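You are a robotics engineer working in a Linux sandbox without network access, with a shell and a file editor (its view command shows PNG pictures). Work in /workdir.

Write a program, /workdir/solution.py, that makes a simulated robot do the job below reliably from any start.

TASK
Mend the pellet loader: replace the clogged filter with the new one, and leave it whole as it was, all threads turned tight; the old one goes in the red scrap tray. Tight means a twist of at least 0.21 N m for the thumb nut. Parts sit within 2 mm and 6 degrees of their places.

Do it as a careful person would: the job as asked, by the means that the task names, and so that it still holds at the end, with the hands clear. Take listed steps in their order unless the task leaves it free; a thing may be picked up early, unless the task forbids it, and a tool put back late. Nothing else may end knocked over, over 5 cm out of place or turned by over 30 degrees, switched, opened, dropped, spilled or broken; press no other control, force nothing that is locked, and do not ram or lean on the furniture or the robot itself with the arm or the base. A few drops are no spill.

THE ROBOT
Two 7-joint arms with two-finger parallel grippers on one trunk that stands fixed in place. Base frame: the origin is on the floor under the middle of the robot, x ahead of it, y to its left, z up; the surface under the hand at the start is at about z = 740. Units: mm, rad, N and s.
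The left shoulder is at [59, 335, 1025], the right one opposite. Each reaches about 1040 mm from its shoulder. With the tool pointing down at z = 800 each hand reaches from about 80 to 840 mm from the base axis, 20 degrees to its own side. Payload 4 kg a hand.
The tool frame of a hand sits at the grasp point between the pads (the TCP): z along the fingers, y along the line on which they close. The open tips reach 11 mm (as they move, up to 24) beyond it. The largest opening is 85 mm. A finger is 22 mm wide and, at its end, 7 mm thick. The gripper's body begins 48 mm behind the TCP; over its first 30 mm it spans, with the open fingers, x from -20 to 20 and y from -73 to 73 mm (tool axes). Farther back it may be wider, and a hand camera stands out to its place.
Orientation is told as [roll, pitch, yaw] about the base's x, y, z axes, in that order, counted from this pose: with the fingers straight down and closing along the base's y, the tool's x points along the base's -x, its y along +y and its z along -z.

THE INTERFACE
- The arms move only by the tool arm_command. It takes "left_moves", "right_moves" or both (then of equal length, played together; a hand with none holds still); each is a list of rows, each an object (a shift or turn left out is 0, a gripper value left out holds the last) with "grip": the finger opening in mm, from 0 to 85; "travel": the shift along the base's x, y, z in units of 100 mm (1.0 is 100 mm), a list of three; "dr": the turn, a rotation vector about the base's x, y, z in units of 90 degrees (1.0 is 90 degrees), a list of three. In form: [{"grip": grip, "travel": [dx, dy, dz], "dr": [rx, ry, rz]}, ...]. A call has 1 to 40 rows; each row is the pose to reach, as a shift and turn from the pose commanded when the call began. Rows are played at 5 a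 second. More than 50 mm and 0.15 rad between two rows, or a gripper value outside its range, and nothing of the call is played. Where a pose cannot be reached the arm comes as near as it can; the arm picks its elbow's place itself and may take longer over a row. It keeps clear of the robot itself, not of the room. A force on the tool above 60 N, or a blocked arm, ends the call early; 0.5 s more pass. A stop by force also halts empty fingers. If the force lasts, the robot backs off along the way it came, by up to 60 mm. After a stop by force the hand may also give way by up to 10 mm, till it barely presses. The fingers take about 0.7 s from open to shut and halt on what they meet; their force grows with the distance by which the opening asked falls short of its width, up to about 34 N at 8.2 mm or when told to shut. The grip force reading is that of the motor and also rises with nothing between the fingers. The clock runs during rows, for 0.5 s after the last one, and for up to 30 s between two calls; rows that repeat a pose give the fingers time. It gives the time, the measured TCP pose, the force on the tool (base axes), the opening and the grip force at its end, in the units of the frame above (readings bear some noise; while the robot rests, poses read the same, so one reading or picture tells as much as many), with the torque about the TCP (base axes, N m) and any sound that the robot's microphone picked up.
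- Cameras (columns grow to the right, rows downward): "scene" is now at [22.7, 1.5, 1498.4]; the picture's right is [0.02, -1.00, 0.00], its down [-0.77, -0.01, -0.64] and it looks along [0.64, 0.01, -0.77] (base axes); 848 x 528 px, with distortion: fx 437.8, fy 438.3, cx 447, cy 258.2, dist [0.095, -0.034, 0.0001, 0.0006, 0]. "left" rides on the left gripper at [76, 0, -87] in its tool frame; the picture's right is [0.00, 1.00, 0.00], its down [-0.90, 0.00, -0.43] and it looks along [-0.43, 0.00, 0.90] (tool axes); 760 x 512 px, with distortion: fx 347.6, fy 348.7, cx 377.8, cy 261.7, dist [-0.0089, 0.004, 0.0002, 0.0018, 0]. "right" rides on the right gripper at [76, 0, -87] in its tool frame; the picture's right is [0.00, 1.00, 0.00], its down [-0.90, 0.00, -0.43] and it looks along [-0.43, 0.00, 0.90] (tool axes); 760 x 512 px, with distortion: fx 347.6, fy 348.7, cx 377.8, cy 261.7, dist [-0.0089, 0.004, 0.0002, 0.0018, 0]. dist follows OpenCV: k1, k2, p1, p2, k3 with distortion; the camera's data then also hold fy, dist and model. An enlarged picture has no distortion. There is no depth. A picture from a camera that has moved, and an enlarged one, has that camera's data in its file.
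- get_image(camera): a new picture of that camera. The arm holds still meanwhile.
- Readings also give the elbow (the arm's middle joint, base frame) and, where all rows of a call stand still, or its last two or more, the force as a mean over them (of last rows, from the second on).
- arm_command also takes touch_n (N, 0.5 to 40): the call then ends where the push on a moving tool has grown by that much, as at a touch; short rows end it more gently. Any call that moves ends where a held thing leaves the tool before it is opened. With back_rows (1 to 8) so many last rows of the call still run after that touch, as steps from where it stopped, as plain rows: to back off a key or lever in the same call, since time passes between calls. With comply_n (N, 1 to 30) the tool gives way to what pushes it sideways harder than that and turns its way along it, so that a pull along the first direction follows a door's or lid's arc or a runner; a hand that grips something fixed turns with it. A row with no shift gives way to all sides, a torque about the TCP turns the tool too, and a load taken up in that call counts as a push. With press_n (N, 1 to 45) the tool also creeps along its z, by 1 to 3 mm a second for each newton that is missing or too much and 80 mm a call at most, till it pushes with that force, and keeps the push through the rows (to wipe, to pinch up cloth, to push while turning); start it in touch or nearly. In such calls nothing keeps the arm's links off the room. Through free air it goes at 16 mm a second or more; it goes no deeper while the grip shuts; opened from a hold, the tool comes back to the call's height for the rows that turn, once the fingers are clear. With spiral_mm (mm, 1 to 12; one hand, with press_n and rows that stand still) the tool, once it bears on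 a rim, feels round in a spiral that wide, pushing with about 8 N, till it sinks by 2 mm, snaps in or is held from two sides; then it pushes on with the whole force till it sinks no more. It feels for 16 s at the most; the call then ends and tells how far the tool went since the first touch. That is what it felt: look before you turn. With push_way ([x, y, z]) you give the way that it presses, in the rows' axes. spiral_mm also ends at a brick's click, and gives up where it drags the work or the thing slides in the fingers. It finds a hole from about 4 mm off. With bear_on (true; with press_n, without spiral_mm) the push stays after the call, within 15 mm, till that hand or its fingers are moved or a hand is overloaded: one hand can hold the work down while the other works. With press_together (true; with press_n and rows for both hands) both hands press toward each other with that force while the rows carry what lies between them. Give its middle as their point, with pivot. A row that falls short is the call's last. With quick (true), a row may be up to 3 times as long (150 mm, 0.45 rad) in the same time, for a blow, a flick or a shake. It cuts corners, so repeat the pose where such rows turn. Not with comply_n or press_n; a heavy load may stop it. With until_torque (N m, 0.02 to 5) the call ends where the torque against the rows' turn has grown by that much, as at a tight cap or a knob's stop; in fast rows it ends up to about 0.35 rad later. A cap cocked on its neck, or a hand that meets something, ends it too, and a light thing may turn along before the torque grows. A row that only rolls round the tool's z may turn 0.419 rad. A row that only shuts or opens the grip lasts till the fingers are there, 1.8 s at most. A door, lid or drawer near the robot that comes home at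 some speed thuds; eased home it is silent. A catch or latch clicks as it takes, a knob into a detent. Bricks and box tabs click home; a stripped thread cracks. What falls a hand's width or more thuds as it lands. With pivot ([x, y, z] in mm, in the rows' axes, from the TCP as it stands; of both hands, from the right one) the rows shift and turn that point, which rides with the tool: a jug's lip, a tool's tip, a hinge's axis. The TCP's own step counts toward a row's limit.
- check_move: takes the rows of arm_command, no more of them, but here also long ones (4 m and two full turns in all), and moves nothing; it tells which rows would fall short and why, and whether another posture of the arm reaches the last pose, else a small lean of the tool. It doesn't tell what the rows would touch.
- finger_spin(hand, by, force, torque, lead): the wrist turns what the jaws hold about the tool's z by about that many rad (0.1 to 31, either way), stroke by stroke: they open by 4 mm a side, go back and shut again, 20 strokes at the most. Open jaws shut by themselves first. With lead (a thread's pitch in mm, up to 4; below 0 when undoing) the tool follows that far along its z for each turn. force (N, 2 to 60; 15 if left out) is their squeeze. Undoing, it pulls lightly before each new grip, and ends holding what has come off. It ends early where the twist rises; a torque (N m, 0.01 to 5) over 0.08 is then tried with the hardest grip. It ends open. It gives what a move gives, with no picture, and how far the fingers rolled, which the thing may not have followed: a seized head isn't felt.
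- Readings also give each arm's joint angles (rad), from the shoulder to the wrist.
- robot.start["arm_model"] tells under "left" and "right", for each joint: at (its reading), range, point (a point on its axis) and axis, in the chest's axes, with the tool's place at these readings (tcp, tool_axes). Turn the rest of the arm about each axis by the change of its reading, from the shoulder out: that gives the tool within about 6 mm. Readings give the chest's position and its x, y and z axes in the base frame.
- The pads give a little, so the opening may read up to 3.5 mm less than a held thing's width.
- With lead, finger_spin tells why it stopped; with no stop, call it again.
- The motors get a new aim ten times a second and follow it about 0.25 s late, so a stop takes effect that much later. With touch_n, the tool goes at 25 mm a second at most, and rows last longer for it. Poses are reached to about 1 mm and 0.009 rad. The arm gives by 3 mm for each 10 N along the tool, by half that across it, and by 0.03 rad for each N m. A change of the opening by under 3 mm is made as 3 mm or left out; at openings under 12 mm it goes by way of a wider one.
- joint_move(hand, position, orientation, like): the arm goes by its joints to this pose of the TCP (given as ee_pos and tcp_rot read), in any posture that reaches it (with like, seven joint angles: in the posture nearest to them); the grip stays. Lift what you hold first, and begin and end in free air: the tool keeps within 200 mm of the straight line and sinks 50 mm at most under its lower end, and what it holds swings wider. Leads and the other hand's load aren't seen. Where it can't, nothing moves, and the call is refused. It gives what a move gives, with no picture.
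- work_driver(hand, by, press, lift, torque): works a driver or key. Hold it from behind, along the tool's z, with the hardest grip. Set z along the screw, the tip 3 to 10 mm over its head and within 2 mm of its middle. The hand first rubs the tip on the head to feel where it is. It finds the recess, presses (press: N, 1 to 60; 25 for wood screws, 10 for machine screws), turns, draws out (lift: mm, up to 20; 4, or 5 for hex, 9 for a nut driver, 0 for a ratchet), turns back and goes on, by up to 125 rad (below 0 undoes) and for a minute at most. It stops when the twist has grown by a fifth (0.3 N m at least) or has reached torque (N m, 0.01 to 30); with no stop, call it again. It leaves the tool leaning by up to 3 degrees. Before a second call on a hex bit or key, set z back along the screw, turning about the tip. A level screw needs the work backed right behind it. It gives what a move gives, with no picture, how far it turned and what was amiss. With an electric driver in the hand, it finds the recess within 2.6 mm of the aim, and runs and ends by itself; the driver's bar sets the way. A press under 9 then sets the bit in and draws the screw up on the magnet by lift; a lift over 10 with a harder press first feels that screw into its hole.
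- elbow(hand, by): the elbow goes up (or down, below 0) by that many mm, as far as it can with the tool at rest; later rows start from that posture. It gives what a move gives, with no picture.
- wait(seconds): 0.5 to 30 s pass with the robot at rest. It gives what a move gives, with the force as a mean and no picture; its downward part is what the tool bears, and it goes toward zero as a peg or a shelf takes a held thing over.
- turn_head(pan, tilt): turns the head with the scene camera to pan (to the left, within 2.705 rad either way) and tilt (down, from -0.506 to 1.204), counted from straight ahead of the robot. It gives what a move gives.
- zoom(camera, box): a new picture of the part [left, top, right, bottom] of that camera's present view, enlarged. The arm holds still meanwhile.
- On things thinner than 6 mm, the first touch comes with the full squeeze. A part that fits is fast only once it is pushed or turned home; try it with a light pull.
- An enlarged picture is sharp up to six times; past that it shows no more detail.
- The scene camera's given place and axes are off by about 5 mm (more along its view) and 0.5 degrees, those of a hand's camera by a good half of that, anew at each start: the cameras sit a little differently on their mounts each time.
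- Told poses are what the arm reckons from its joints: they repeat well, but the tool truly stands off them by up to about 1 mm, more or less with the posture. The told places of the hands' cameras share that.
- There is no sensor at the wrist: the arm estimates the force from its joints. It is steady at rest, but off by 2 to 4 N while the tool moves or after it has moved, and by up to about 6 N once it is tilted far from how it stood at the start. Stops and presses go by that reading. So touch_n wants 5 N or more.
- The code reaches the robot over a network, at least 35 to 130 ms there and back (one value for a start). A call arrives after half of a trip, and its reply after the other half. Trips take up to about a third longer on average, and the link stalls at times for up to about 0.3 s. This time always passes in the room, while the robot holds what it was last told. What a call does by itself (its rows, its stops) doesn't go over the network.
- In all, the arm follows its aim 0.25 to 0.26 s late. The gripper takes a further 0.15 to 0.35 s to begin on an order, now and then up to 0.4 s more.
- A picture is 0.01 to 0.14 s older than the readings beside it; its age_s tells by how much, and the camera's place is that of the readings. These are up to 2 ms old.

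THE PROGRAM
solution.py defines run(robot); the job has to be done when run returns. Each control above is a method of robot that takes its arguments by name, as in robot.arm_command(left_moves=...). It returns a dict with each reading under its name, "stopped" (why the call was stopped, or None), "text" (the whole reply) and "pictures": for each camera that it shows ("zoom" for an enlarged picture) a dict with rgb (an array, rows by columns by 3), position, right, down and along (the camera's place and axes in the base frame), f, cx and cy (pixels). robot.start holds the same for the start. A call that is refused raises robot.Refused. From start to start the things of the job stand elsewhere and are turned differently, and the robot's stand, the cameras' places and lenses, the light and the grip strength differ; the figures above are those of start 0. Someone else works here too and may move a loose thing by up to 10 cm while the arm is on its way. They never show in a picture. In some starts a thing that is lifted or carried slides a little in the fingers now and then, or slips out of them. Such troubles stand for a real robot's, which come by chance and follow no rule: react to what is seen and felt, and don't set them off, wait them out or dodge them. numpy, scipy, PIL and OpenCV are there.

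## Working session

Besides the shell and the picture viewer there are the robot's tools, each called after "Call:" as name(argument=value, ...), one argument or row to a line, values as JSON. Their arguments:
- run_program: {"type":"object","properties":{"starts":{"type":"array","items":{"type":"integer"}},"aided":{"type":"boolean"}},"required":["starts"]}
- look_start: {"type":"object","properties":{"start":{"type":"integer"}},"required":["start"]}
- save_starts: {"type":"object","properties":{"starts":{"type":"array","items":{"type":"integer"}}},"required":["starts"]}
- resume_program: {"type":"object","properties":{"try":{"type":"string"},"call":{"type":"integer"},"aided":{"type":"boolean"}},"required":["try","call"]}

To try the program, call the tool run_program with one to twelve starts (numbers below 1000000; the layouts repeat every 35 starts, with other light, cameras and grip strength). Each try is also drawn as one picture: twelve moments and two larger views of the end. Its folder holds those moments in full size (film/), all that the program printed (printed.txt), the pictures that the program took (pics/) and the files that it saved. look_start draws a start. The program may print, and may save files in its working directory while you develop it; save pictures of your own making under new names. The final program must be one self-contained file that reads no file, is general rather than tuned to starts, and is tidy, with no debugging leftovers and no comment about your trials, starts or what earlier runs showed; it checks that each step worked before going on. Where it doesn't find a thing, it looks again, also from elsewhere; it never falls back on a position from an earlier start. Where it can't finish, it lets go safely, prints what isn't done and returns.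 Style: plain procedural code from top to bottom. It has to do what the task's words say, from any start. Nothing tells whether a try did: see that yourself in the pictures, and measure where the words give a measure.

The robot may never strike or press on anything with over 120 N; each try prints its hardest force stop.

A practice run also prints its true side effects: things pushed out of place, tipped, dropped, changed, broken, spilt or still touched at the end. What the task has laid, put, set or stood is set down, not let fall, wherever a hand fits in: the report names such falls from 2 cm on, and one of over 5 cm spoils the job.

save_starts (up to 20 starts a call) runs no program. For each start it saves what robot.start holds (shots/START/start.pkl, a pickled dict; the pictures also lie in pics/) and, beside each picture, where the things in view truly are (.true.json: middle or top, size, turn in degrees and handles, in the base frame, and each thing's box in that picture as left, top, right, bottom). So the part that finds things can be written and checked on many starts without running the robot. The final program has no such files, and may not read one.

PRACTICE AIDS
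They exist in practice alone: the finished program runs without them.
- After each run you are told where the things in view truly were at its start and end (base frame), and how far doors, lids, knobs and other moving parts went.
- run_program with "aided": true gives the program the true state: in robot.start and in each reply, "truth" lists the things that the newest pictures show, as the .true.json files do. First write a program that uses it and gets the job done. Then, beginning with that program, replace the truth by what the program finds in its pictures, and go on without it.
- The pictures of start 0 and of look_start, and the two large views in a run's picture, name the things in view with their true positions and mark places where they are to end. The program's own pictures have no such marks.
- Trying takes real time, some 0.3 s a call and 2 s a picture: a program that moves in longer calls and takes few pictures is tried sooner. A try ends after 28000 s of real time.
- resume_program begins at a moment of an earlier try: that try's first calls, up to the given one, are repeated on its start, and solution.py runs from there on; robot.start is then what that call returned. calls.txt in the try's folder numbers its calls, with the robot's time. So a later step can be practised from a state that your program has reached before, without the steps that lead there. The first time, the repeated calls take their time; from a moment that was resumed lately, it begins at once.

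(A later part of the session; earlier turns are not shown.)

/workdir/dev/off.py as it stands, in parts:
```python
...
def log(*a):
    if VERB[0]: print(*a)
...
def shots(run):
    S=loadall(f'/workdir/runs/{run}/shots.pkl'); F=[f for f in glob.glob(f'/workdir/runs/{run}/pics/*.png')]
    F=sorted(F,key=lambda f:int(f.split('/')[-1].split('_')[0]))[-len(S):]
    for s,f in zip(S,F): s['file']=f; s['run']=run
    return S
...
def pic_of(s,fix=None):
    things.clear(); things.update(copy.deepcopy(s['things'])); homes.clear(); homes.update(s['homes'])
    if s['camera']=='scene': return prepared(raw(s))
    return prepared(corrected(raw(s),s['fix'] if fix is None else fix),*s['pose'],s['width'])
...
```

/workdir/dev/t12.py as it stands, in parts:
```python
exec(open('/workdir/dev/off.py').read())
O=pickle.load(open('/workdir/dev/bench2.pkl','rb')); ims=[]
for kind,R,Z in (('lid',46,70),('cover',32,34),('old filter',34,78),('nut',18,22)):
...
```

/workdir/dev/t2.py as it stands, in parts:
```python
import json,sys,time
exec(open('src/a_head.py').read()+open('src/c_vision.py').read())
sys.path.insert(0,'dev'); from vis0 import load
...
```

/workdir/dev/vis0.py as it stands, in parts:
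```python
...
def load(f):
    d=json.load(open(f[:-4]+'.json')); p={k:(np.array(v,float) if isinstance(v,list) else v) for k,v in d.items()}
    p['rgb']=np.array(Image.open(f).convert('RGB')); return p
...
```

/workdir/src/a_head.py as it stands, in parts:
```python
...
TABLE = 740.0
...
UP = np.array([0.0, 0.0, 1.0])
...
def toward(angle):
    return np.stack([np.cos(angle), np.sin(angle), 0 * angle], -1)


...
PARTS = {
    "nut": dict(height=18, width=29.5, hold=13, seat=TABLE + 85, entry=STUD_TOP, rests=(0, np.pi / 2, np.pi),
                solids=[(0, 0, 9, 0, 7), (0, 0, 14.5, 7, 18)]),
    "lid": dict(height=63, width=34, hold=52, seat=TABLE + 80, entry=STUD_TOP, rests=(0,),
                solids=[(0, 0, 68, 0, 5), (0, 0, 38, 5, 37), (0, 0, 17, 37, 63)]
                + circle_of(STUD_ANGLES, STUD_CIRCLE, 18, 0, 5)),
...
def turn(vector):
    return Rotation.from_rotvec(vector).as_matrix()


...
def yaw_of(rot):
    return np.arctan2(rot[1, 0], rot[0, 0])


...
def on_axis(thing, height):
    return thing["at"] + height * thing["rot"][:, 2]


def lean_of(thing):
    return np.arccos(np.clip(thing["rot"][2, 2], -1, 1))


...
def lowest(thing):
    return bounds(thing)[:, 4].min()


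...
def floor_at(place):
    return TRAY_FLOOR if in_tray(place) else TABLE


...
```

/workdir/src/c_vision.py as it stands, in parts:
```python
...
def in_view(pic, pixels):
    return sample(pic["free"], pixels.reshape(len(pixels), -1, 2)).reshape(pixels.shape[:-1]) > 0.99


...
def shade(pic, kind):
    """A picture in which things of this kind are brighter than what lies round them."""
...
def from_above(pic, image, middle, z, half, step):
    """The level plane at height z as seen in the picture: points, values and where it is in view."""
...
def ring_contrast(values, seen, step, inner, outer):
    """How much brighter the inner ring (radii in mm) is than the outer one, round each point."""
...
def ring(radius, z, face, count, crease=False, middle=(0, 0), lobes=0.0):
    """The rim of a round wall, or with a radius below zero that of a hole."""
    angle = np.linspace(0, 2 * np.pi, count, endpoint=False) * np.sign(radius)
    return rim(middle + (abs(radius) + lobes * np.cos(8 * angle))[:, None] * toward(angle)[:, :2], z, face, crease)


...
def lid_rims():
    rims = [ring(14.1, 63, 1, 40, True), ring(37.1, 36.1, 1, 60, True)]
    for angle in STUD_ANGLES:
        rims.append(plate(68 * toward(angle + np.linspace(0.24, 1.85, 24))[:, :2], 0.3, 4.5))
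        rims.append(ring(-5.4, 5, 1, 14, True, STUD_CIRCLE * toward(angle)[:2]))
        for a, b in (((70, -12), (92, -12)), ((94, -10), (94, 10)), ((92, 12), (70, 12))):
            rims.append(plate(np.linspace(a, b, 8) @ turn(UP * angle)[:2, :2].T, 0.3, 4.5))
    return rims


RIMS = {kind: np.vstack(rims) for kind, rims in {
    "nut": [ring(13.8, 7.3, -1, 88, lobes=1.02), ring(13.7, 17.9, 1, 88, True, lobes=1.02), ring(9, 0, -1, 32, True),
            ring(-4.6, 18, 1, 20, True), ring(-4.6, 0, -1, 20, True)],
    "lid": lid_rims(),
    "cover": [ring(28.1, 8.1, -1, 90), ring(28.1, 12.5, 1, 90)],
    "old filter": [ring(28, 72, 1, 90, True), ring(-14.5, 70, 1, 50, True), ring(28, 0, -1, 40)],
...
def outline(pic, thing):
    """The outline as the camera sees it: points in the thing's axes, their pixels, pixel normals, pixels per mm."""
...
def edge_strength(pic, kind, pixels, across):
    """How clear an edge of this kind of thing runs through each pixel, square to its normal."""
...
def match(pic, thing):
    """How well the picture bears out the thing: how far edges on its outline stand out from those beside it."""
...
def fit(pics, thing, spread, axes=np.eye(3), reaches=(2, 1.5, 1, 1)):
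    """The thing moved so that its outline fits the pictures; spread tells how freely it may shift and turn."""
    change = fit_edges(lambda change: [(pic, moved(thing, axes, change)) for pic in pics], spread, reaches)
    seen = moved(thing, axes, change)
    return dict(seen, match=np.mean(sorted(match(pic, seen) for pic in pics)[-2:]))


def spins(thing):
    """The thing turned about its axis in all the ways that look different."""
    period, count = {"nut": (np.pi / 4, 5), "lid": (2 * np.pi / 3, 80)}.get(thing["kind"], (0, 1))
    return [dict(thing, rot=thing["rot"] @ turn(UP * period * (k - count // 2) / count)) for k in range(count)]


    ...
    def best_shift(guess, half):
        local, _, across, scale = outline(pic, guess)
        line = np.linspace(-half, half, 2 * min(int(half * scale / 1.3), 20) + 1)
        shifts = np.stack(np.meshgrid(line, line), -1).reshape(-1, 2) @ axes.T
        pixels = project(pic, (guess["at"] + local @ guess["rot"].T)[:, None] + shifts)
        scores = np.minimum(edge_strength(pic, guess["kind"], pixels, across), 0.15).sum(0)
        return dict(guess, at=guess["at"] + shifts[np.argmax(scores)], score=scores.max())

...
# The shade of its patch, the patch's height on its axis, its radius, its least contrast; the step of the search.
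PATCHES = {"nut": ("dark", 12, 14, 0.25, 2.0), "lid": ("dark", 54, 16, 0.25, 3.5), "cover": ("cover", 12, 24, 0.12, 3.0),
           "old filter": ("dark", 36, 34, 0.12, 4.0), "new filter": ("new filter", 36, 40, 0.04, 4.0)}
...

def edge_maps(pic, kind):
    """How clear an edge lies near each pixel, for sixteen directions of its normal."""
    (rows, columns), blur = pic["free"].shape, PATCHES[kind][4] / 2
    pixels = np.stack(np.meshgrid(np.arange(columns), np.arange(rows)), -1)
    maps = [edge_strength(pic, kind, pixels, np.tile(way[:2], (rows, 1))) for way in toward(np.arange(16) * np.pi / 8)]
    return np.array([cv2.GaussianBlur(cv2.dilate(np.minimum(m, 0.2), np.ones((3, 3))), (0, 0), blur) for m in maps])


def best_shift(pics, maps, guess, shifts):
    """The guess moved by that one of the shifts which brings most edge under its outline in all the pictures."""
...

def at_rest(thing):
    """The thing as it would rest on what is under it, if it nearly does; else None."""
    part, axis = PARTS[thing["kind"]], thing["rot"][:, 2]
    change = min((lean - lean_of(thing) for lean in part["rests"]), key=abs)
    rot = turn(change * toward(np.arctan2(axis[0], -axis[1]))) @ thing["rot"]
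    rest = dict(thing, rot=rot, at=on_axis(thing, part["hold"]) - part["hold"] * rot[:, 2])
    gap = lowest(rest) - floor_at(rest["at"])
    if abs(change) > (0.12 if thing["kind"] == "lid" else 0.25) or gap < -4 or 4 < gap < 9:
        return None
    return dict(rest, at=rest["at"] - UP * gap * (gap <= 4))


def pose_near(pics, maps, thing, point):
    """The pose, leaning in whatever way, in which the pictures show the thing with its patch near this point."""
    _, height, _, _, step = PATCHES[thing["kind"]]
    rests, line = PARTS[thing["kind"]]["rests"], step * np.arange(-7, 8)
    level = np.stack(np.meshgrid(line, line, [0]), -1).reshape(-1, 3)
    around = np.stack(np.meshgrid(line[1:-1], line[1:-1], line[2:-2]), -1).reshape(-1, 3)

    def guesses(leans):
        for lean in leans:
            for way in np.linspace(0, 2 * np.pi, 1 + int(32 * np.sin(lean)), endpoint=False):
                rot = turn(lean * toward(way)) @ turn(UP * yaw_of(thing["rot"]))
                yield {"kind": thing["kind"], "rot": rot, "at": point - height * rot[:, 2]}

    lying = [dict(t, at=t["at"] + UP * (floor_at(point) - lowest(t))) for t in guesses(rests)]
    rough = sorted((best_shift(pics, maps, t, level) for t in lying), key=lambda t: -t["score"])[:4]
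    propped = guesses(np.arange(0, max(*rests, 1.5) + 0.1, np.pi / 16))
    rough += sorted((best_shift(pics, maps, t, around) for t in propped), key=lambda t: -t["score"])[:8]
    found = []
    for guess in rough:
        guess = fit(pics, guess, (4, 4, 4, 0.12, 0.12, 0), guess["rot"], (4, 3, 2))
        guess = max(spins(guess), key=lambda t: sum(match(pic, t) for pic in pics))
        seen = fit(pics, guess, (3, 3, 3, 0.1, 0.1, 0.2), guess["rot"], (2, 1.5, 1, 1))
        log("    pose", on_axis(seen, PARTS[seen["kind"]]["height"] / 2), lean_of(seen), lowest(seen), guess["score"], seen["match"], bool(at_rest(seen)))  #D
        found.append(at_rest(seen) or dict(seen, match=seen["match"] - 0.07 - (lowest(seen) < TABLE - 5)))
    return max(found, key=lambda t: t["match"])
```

View /workdir/pics/m.png

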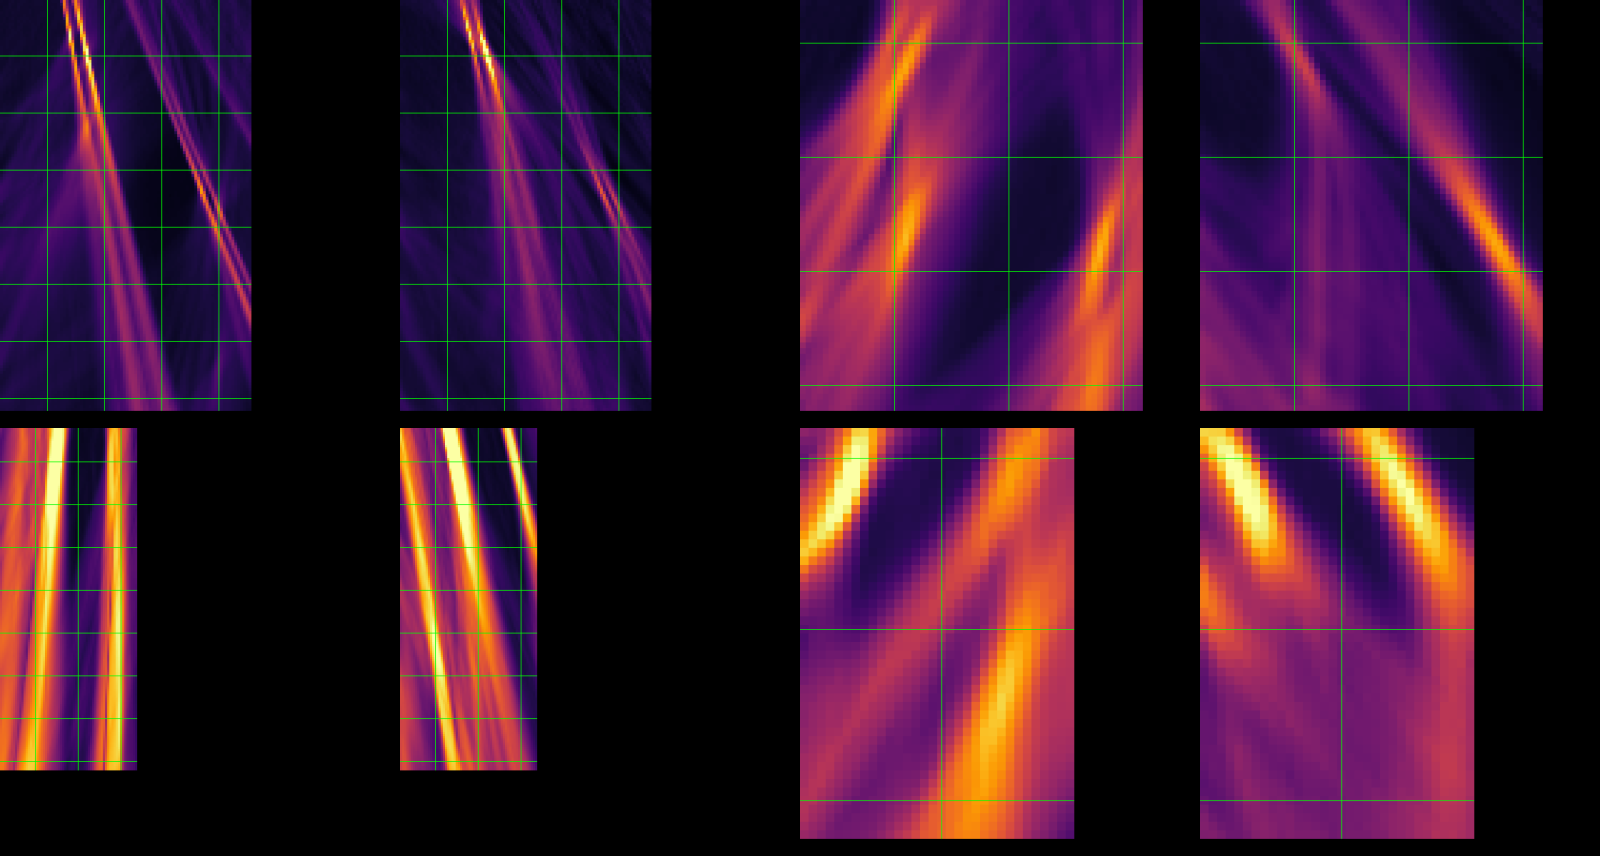

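```bash
cd /workdir && cat > dev/ed.py <<'E'
class F:
    def __init__(s,p): s.p='/workdir/'+p; s.t=open(s.p).read()
    def sub(s,a,b):
        assert a in s.t,a
        s.t=s.t.replace(a,b); return s
    def cut(s,a,b,new):
        i=s.t.index(a); j=s.t.index(b,i) if b else len(s.t); s.t=s.t[:i]+new+s.t[j:]; return s
    def save(s): open(s.p,'w').write(s.t)
E
cat > dev/t13.py <<'E'
exec(open('/workdir/dev/off.py').read())
O=pickle.load(open('/workdir/dev/bench2.pkl','rb'))
A=[c for c in O if c['kind']=='lid' and c['pos'] and c['new']>.55 and not c['held']][::2][:50]
D=[(pic_of(shots(c['run'])[c['i']]),dict(c['seen'],at=c['seen']['at']+c['seen']['off']+c['err2'])) for c in A]
for face,rs,zs in ((1,np.arange(16.2,17.7,.2),np.arange(59,62.1,.5)),(-1,np.arange(15.5,17.7,.3),np.arange(44,52,1.))):
    out=[]
    for r in rs:
        for z in zs:
            RIMS['lid']=ring(r,z,face,40); v=[]
            for p,t in D:
                try: _,u,n,_=outline(p,t); v+=list(np.minimum(edge_strength(p,'lid',u[:,None],n),.8)[in_view(p,u)].ravel())
                except Exception: pass
            out.append((np.mean(v),len(v),r,z))
    print(np.array(sorted(out)[-4:]))
E
python3 dev/t13.py 2>&1 | grep -v Warn
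```

```text
  ret = um.true_divide(
[[   0.74 1267.     17.2    59.  ]
 [   0.74 1267.     16.8    61.  ]
 [   0.75 1270.     16.8    60.5 ]
 [   0.76 1272.     17.     60.  ]]
[[  0.34 315.    16.7   46.  ]
 [  0.35 313.    17.    47.  ]
 [  0.35 316.    16.4   46.  ]
 [  0.37 315.    16.7   47.  ]]
```

```bash
cd /workdir && python3 - <<'E'
exec(open('dev/ed.py').read())
f=F('src/c_vision.py')
f.sub("rims = [ring(14.1, 63, 1, 40, True), ring(37.1, 36.1, 1, 60, True)]","rims = [ring(14.1, 63, 1, 40, True), ring(17, 60.2, 1, 40), ring(16.7, 47, -1, 40), ring(37.1, 36.1, 1, 60, True)]")
f.cut('PATCHES = {','def edge_maps','''PATCHES = {"nut": ("dark", 12, 14, 0.15, 2.0), "lid": ("dark", 52, 18, 0.15, 3.5), "cover": ("cover", 12, 24, 0.04, 3.0),
           "old filter": ("dark", 36, 34, 0.08, 4.0), "new filter": ("new filter", 36, 42, 0.012, 4.0)}


def patches(pics, kind, middle, half):
    """Points, best first, at which the pictures agree on a patch of this kind's size and colour."""
    colour, _, radius, least, _ = PATCHES[kind]
    images, heights, layers = [shade(pic, colour) for pic in pics], TABLE + np.arange(12, 160, 8), []
    images = [np.clip(image - np.median(image) - 0.2, 0, 0.7 if colour == "dark" else 0.25) for image in images]
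    for z in heights:
        planes = [from_above(pic, image, middle, z, half, 3) for pic, image in zip(pics, images)]
        contrasts = [ring_contrast(values, seen, 3, (0, radius), (radius + 3, radius + 12)) for _, values, seen in planes]
        layers.append(np.sort(contrasts, 0)[-3:].mean(0))
    score, points = np.max(layers, 0), planes[0][0]
    points[..., 2] = heights[np.argmax(layers, 0)]
    peaks = (score > least) & (score == cv2.dilate(score, np.ones((2 * radius // 3 + 2,) * 2)))
    log("patches", np.column_stack([points[peaks], score[peaks]])[np.argsort(-score[peaks])[:5]].round(2).tolist())  #D
    return points[peaks][np.argsort(-score[peaks])]


''')
f.cut('def at_rest',None,'''def at_rest(thing):
    """The thing as it would rest on what is under it, if it nearly does; else None."""
    part, axis = PARTS[thing["kind"]], thing["rot"][:, 2]
    change = min((lean - lean_of(thing) for lean in part["rests"]), key=abs)
    rot = turn(change * toward(np.arctan2(axis[0], -axis[1]))) @ thing["rot"]
    rest = dict(thing, rot=rot, at=on_axis(thing, part["hold"]) - part["hold"] * rot[:, 2])
    gap = lowest(rest) - floor_at(rest["at"])
    if abs(change) < (0.1 if thing["kind"] == "lid" else 0.25) and (abs(gap) < 4 or gap > 9):
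        return dict(rest, at=rest["at"] - UP * gap * (gap < 4))
    return None


def pose_near(pics, maps, thing, point):
    """The pose, leaning in whatever way, in which the pictures show the thing with its patch near this point."""
    (_, height, _, _, step), rests = PATCHES[thing["kind"]], PARTS[thing["kind"]]["rests"]

    def grid(wide, high):
        return step * np.mgrid[-wide:wide + 1, -wide:wide + 1, -high:high + 1].reshape(3, -1).T

    def best(guesses, shifts, count):
        return sorted((best_shift(pics, maps, guess, shifts) for guess in guesses), key=lambda t: -t["score"])[:count]

    def leaning(leans, rise):
        for lean in leans:
            for way in np.linspace(0, 2 * np.pi, 1 + int(32 * np.sin(lean)), endpoint=False):
                rot = turn(lean * toward(way)) @ turn(UP * yaw_of(thing["rot"]))
                yield {"kind": thing["kind"], "rot": rot, "at": point + rise * UP - height * rot[:, 2]}

    lying = [dict(t, at=t["at"] + UP * (floor_at(point) - lowest(t))) for t in leaning(rests, 0)]
    propped = [t for rise in (-9, 0, 9) for t in leaning(np.arange(0, max(*rests, 1.5) + 0.1, np.pi / 16), rise * step)
               if lowest(t) > TABLE - 3 * step]
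    found = []
    for guess in best(lying, grid(9, 0), 4) + best(propped, grid(6, 4), 8):
        guess = best(spins(guess), grid(1, 1), 1)[0]
        seen = fit(pics, guess, (4, 4, 4, 0.12, 0.12, 0.1), guess["rot"], (5, 4, 3, 2))
        seen = max(spins(seen), key=lambda t: sum(match(pic, t) for pic in pics)) if thing["kind"] == "nut" else seen
        seen = fit(pics, seen, (3, 3, 3, 0.1, 0.1, 0.1), seen["rot"])
        log("    pose", on_axis(seen, PARTS[seen["kind"]]["height"] / 2), lean_of(seen), lowest(seen), guess["score"], seen["match"], bool(at_rest(seen)))  #D
        found.append(at_rest(seen) or dict(seen, match=seen["match"] - 0.07 - (lowest(seen) < TABLE - 4)))
    return max(found, key=lambda t: t["match"])
''')
f.save()
E
python3 dev/t11.py
```

```text
46 nut 3 rank 0 [556. 184. 752.] | true [556.0, 185.0, 749.0] 180 | found [554.06 185.45 749.  ] 180 0.60 t 0.5 2.7 2.9
46 new filter 4 rank 0 [617. -61. 752.] | true [647.0, -51.0, 768.0] 90 | found [645.02 -49.93 768.  ] 90 0.72 t 0.7 1.8 1.9
47 lid 4 rank 4 [680. 149. 864.] | true [695.0, 153.0, 864.0] 12 | found [683.07 153.19 862.29] 12 0.53 t 0.7 3.9 5.2
49 nut 3 rank 1 [544.  21. 752.] | true [544.0, 19.0, 749.0] 180 | found [542.53  19.45 749.  ] 180 0.43 t 0.5 2.6 2.9
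49 cover 4 rank 0 [655. 196. 760.] | true [655.0, 194.0, 757.0] 137 | found [653.69 194.97 758.1 ] 137 0.81 t 0.7 1.9 4.1
50 lid 4 rank 0 [610. 104. 880.] | true [628.0, 102.0, 868.0] 23 | found [616.79 100.44 864.69] 23 0.54 t 0.7 3.6 5.7
53 new filter 4 rank 0 [500.  90. 784.] | true [500.0, 91.0, 768.0] 90 | found [500.34  89.58 768.  ] 90 0.77 t 0.7 1.8 2.7
56 nut 4 rank 1 [706.  59. 752.] | true [706.0, 57.0, 755.0] 90 | found [706.51  58.63 754.5 ] 90 0.39 t 0.6 3.5 3.8
59 nut 4 rank 2 [540.  87. 752.] | true [543.0, 88.0, 755.0] 90 | found [542.08  88.25 754.5 ] 90 0.57 t 0.7 3.7 4.3
59 lid 4 rank 1 [594. 104. 840.] | true [612.0, 93.0, 828.0] 39 | found [599.38  92.05 822.99] 39 0.44 t 0.7 3.8 4.8
50 nut 3 rank 2 [550. 158. 752.] | true [553.0, 162.0, 749.0] 180 | found [552.21 161.11 749.  ] 180 0.38 t 0.5 2.7 2.9
48 nut 3 rank 6 [575. 208. 768.] | true [575.0, 209.0, 749.0] 180 | found [575.77 209.63 749.56] 161 0.27 t 0.5 2.6 3.5
52 old filter 4 rank 1 [742. -67. 752.] | true [736.0, -78.0, 780.0] 0 | found [734.96 -74.91 780.  ] 0 0.60 t 0.7 3.6 1.7
54 new filter 4 rank 0 [514. -42. 752.] | true [541.0, -29.0, 776.0] 0 | found [540.56 -30.44 776.  ] 0 0.69 t 0.7 1.9 1.9
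```

View /workdir/pics/m.png

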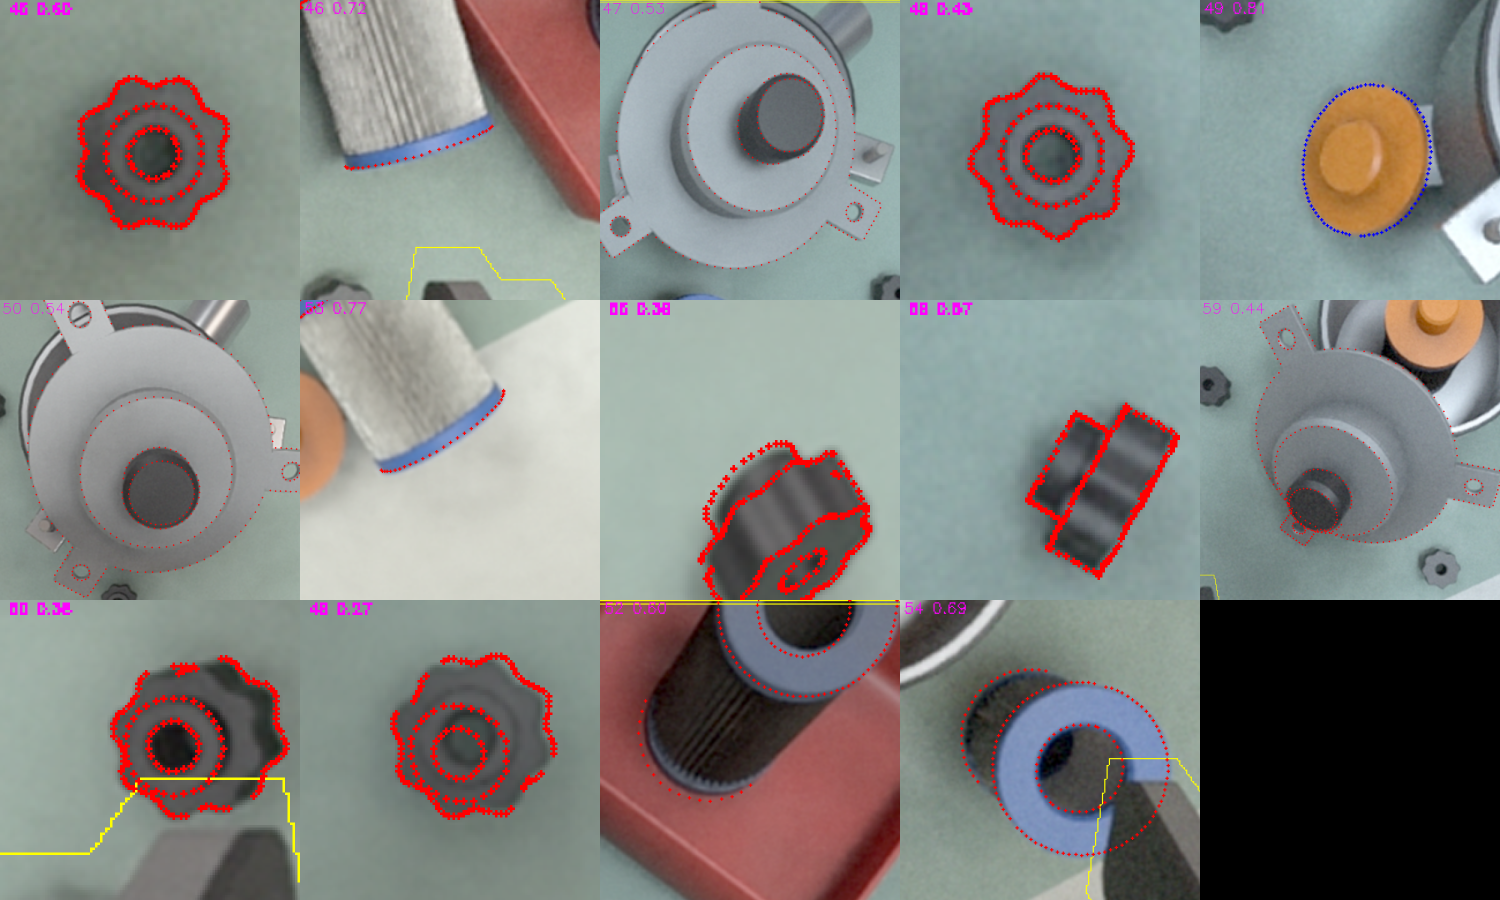

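```bash
cd /workdir && ls && wc -l src/*.py && cat src/a_head.py
```

```text
dev
pics
runs
shots
solution.py
src
src_019
src_021
start0
tab.py
  161 src/a_head.py
  195 src/b_motion.py
  369 src/c_vision.py
  182 src/d_look.py
  558 src/e_task.py
 1465 total
"""Changes the filter of the pellet loader.

The thumb nuts, the lid and the filter cover come off and are parked on the table, the clogged
filter goes into the scrap tray, the new one goes in, and everything is put back and tightened.

A hand's state is [x, y, z, heading, tilt]: the pinch point between the pads, the direction in
which its camera stands out, and how far the fingers lean that way. A thing's pose is the middle
of its foot ("at") and its rotation ("rot"). Units: mm, rad, N.
"""
import cv2
import numpy as np
from scipy.optimize import least_squares
from scipy.spatial.transform import Rotation

TABLE = 740.0
BACK = 170.0            # the table is free up to this far behind the loader's middle
UP = np.array([0.0, 0.0, 1.0])
DOWN = np.diag([-1.0, 1.0, -1.0])

SHOULDER = {"left": np.array([60.0, 330.0, 1025.0]), "right": np.array([60.0, -330.0, 1025.0])}
UPPER_ARM, FOREARM = 421.0, 314.0
REACH = 712.0           # shoulder to wrist, with the elbow still a little bent
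WRIST = 326.0           # wrist to pinch point
PINCH = 16.7            # pinch point beyond the TCP

STUD_CIRCLE = 80.0
STUD_ANGLES = np.radians([0, 120, 240])
STUD_TOP = TABLE + 95
THREAD = 7.5            # how far a nut rises before it is free
RISE_PER_RAD = 1.25 / (2 * np.pi)
TIGHT = 0.21            # N m
SEEN = 0.38             # least match of an outline that counts as the thing
NUTS = ["nut 1", "nut 2", "nut 3"]


def toward(angle):
    return np.stack([np.cos(angle), np.sin(angle), 0 * angle], -1)


def circle_of(angles, distance, *size):
    return [(distance * np.cos(angle), distance * np.sin(angle), *size) for angle in angles]


TRAY_CORNERS = np.array([(75, -60), (75, 60), (-75, 60), (-75, -60), (75, -60)])
TRAY_SIDES = list(zip(TRAY_CORNERS, TRAY_CORNERS[1:]))
TRAY_FLOOR = TABLE + 4

# hold: height of the pinch point over the foot; seat: height of the foot in the loader; entry: height of the foot
# as it meets spigot, bore or stud; rests: how far its axis can lean when it lies on the table;
# solids: cylinders along its axis (x, y, radius, bottom, top).
FILTER = dict(height=72, width=55, hold=57, seat=TABLE + 14, entry=TABLE + 27, rests=(0, np.pi / 2),
              solids=[(0, 0, 28, 0, 72)])
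PARTS = {
    "nut": dict(height=18, width=29.5, hold=13, seat=TABLE + 85, entry=STUD_TOP, rests=(0, np.pi / 2, np.pi),
                solids=[(0, 0, 9, 0, 7), (0, 0, 14.5, 7, 18)]),
    "lid": dict(height=63, width=34, hold=52, seat=TABLE + 80, entry=STUD_TOP, rests=(0,),
                solids=[(0, 0, 68, 0, 5), (0, 0, 38, 5, 37), (0, 0, 17, 37, 63)]
                + circle_of(STUD_ANGLES, STUD_CIRCLE, 18, 0, 5)),
    "cover": dict(height=29, width=22, hold=24, seat=TABLE + 78, entry=TABLE + 86, rests=(0, 1.05, 2.39, np.pi),
                  solids=[(0, 0, 14, 0, 8), (0, 0, 28, 8, 12.5), (0, 0, 11, 12.5, 29)]),
    "old filter": FILTER,
    "new filter": FILTER,
    "tray": dict(height=35, solids=[(-18, 0, 57, 0, 4), (18, 0, 57, 0, 4)]
                 + [(*(0.97 * point), 5, 0, 35) for a, b in TRAY_SIDES for point in np.linspace(a, b, 14, endpoint=False)]),
    "housing": dict(solids=[(0, 0, 14, 0, 27), (45, -78, 22, 0, 65), (56, -97, 22, 0, 65)]
                    + circle_of(np.radians(np.arange(0, 360, 12)), 66, 6, 0, 80)
                    + circle_of(STUD_ANGLES, STUD_CIRCLE, 18, 0, 80) + circle_of(STUD_ANGLES, STUD_CIRCLE, 4, 80, 95)),
}

world = {}      # the robot, its last reply and the state of each hand
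things = {}     # where everything is believed to be
homes = {}      # where each part belongs


class Setback(Exception):
    """A step did not work, and may be tried again."""


def turn(vector):
    return Rotation.from_rotvec(vector).as_matrix()


def wrap(angle, period=2 * np.pi):
    return (angle + period / 2) % period - period / 2


def yaw_of(rot):
    return np.arctan2(rot[1, 0], rot[0, 0])


def apart(a, b):
    return np.linalg.norm(np.asarray(a)[..., :2] - np.asarray(b)[..., :2], axis=-1)


def thing_at(kind, at, yaw=0.0):
    return {"kind": kind, "at": np.array(at, float), "rot": turn(UP * yaw)}


def on_axis(thing, height):
    return thing["at"] + height * thing["rot"][:, 2]


def lean_of(thing):
    return np.arccos(np.clip(thing["rot"][2, 2], -1, 1))


def upright(thing):
    return lean_of(thing) < 0.1


def tool_axes(state):
    return Rotation.from_euler("yz", [state[4], state[3] + np.pi]).as_matrix() @ DOWN


def gripper_boxes(width):
    """Fingers, links, body, wrist and camera as boxes (low corner, high corner) in tool axes from the pinch point."""
    half = width / 2
    tip = np.sqrt(57.5 ** 2 - (half - 5.5) ** 2) - 33 - PINCH
    side = [((-11, half, tip - 10), (11, half + 8, tip)),
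            ((-12, half, tip - 40), (12, half + 14, tip - 10)),
            ((-15, half, tip - 60), (15, half + 32, tip - 40)),
            ((-20, min(half, 25), -93), (20, min(half + 36, 73), tip - 60))]
    other = [((a[0], -b[1], a[2]), (b[0], -a[1], b[2])) for a, b in side]
    return np.array(side + other + [((-20, -40, -93), (20, 40, -65)), ((-45, -45, -250), (45, 45, -93)),
                                    ((55, -20, -140), (100, 20, -93))], float)


def bounds(thing):
    """Upright cylinders (x, y, radius, top, bottom) round the solids of a thing."""
    x, y, radius, bottom, top = np.transpose(PARTS[thing["kind"]]["solids"])
    middle = thing["at"] + np.column_stack([x, y, (bottom + top) / 2]) @ thing["rot"].T
    sine, cosine, half = np.sin(lean_of(thing)), abs(thing["rot"][2, 2]), (top - bottom) / 2
    wide = np.maximum(np.hypot(radius, sine * half), sine * half + cosine * radius)
    high = cosine * half + sine * radius
    return np.column_stack([middle[:, :2], wide, middle[:, 2] + high, middle[:, 2] - high])


def lowest(thing):
    return bounds(thing)[:, 4].min()


def obstacles(*without, stray=0):
    """The bounds of everything known; a filter that stands loose gets wider by stray."""
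    rows = []
    for name, thing in things.items():
        if name not in without:
            rows.append(bounds(thing) + [0, 0, stray * ("filter" in name and thing["at"][2] < TABLE + 8), 0, 0])
    return np.vstack(rows)


def in_tray(place, inset=0):
    return (np.abs((place - things["tray"]["at"]) @ things["tray"]["rot"])[:2] < TRAY_CORNERS[1] - inset).all()


def floor_at(place):
    return TRAY_FLOOR if in_tray(place) else TABLE


def gaps(points, cylinders):
    """For each point and each cylinder: the level gap between them and the point's height over its top."""
    return apart(points[:, None], cylinders) - cylinders[:, 2], points[:, 2:] - cylinders[:, 3]
```

```bash
cd /workdir && cat src/b_motion.py
```

```text
# ---------------------------------------------------------------- moving

def reading(hand, name):
    return np.array(world["reply"][f"{hand}_{name}"], float)


def outward(hand, place):
    return np.arctan2(place[1] - SHOULDER[hand][1], place[0] - SHOULDER[hand][0])


def in_reach(hand, state, reach=REACH):
    return 330 < np.linalg.norm(state[:3] - WRIST * tool_axes(state)[:, 2] - SHOULDER[hand]) < reach


def handy(hand, state):
    """Whether the state is in reach with the joints of the wrist well within their ranges."""
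    if not in_reach(hand, state):
        return False
    way = state[:3] - WRIST * tool_axes(state)[:, 2] - SHOULDER[hand]
    length, side = np.linalg.norm(way), toward(np.arctan2(way[0], -way[1]))
    forearm = turn(side * np.arccos((FOREARM ** 2 + length ** 2 - UPPER_ARM ** 2) / (2 * FOREARM * length))) @ way / length
    first, bend, last = Rotation.from_matrix([np.cross(side, forearm), side, forearm] @ tool_axes(state)).as_euler("ZYZ")
    return abs(first) < 1.9 and 0.45 < bend < 1.9 and abs(wrap(last + np.pi)) < 2.5


def raised(state, by):
    return state + [0, 0, by, 0, 0]


def tool_pose(hand):
    """The pinch point and the tool's axes as measured."""
    axes = Rotation.from_euler("xyz", reading(hand, "tcp_rot")).as_matrix() @ DOWN
    return reading(hand, "ee_pos") + PINCH * axes[:, 2], axes


def measured(hand):
    point, axes = tool_pose(hand)
    out = outward(hand, point)
    return np.array([*point, out + wrap(np.arctan2(axes[0, 1], -axes[1, 1]) - out), np.arcsin(axes[2, 0])])


def take_measured(hand):
    """Takes the measured pose as the commanded one, as it is in free air and after a stop."""
    world[hand].update(state=measured(hand), aim=tool_pose(hand))


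def play(hand, states, grip=None, quick=False):
    """Leads the hand through these states, one row each."""
    arm = world[hand]
    for first in range(0, len(states), 40):
        point, axes = arm["aim"]
        rows, spin = [], np.zeros(3)
        for state in states[first:first + 40]:
            new = tool_axes(state)
            short = Rotation.from_matrix(new @ axes.T).as_rotvec()
            long = short * (1 - 2 * np.pi / (np.linalg.norm(short) + 1e-9))
            spin = long if np.linalg.norm(long - spin) < np.linalg.norm(short - spin) else short
            shift = state[:3] - point - PINCH * (new[:, 2] - axes[:, 2])
            rows.append({"travel": (shift / 100).tolist(), "dr": (spin / (np.pi / 2)).tolist()})
            arm.update(state=np.array(state), aim=(state[:3].copy(), new))
        if grip is not None:
            rows[0]["grip"] = float(grip)
        world["reply"] = world["robot"].arm_command(**{hand + "_moves": rows}, quick=quick)
        remark(hand)  #D
        stopped = world["reply"]["stopped"]
        if stopped:
            take_measured(hand)
        if arm["held"] and reading(hand, "grip_width") < arm["held"]["width"] / 2:
            name = put_away(hand)
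            things[name]["lost"] = True
            raise Setback(f"the {name} slipped out of the fingers")
        if stopped:
            raise Setback(stopped)


def line(start, goal, step=40.0, spin=0.14):
    count = max(1, int(np.ceil(max(np.linalg.norm((goal - start)[:3]) / step, np.linalg.norm((goal - start)[3:]) / spin))))
    return [start + (goal - start) * k / count for k in range(1, count + 1)]


def move(hand, goal, step=40.0, grip=None):
    play(hand, line(world[hand]["state"], goal, step), grip)


def set_grip(hand, width):
    play(hand, [world[hand]["state"]], width)


def settle(hand, goal):
    """In free air: makes sure that the hand has come to the goal."""
    for _ in range(3):
        if np.linalg.norm((measured(hand) - goal) * [1, 1, 1, 80, 80]) < 2:
            return
        log("settle", measured(hand) - goal)  #D
        take_measured(hand)
        move(hand, goal)


def body_points(width, held=None):
    """Points on a hand and on what it holds, in tool axes from the pinch point."""
    parts = [np.stack(np.meshgrid(*[np.linspace(a, b, 2 + int((b - a) / 16)) for a, b in zip(low, high)]), -1).reshape(-1, 3)
             for low, high in gripper_boxes(width)]
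    for x, y, radius, bottom, top in PARTS[held["kind"]]["solids"] if held else []:
        for share, z in ((0.4, bottom), (1, bottom), (1, top)):
            points = [x, y, z] + share * radius * toward(np.radians(np.arange(0, 360, 15)))
            parts.append(held["at"] + points @ held["rot"].T)
    return np.vstack(parts)


def room_round(state, body, cylinders):
    """The level gap, up to 16 mm, that the hand's body leaves to these cylinders; below zero where it does not fit."""
    points = state[:3] + body @ tool_axes(state).T
    level, height = gaps(points, cylinders[apart(cylinders, state) < 350])
    return level[height < 1.5].min(initial=16) if points[:, 2].min() > TABLE + 0.5 else -1


def travel(hand, goal, grip=None):
    """Takes the hand to the goal, over whatever lies between; a load goes no higher than it has to."""
    arm = world[hand]
    start, held = arm["state"], arm["held"]
    step, margin, over = (20, 14, 12) if held else (40, 22, 15)
    body = body_points(max(reading(hand, "grip_width"), grip or 0), held)
    cylinders = obstacles(held["name"] if held else None, stray=100 * (apart(start, goal) > 30))
    way = np.array([start] + line(start, goal, step))
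    for state in way[1:-1] if held else []:
        state[2] = TABLE
    for state in way:
        points = state[:3] + body @ tool_axes(state).T
        level, height = gaps(points, cylinders)
        state[2] += max(0, TABLE + 36 - points[:, 2].min(), over - height[level < margin].min(initial=over))
    z = np.pad(way[:, 2], 1, "edge")
    z = np.max([z[:-2], z[1:-1], z[2:]], 0)
    way[:, 2] = np.minimum(np.maximum.accumulate(z), np.maximum.accumulate(z[::-1])[::-1])
    if way[0, 2] > start[2] + 3:
        move(hand, way[0], 1.2 * step)
    corners = [arm["state"], *way[1:], way[-1]]
    rows = [state for a, b in zip(corners, corners[1:]) for state in line(a, b, 44, 0.141)]
    play(hand, rows + line(way[-1], goal, step) + [goal], grip)
    settle(hand, goal)


def rest_state(hand):
    return np.array([400, 1.35 * SHOULDER[hand][1], TABLE + 260, 0, 0])


def unfold(hand):
    """Brings the arm aside by its joints, into a posture that leaves the wrist room to turn both ways."""
    state = rest_state(hand)
    axes = tool_axes(state)
    world["reply"] = world["robot"].joint_move(
        hand=hand, position=(state[:3] - PINCH * axes[:, 2]).tolist(),
        orientation=Rotation.from_matrix(axes @ DOWN).as_euler("xyz").tolist(), like=[0, 0.3, 0, 1.5, 0, 1.3, 0])
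    take_measured(hand)


def use(hand):
    """Gets the other arm out of this one's way."""
    other = "right" if hand == "left" else "left"
    if apart(world[other]["state"], rest_state(other)) > 30:
        travel(other, rest_state(other))


def held_pose(hand):
    point, axes = tool_pose(hand)
    held = world[hand]["held"]
    return dict(held, at=point + axes @ held["at"], rot=axes @ held["rot"])


def hold(hand, name, thing):
    """Notes that the hand holds this thing, in this pose."""
    point, axes = tool_pose(hand)
    world[hand]["held"] = dict(kind=thing["kind"], name=name, at=(thing["at"] - point) @ axes, rot=axes.T @ thing["rot"],
                               width=reading(hand, "grip_width"))


def put_away(hand):
    """Notes that what the hand held stays where it is now."""
    pose = held_pose(hand)
    things[pose["name"]] = thing_at(pose["kind"], pose["at"], yaw_of(pose["rot"])) if upright(pose) else pose
    world[hand]["held"] = None
    return pose["name"]


def upright_tilt(held):
    return np.arctan2(held["rot"][0, 2], -held["rot"][2, 2])


def carrying_state(hand, foot, heading):
    """The state in which the held thing stands upright with its foot at this point."""
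    held = world[hand]["held"]
    state = np.array([*foot, heading, upright_tilt(held)])
    state[:3] -= tool_axes(state) @ held["at"]
    return state
```

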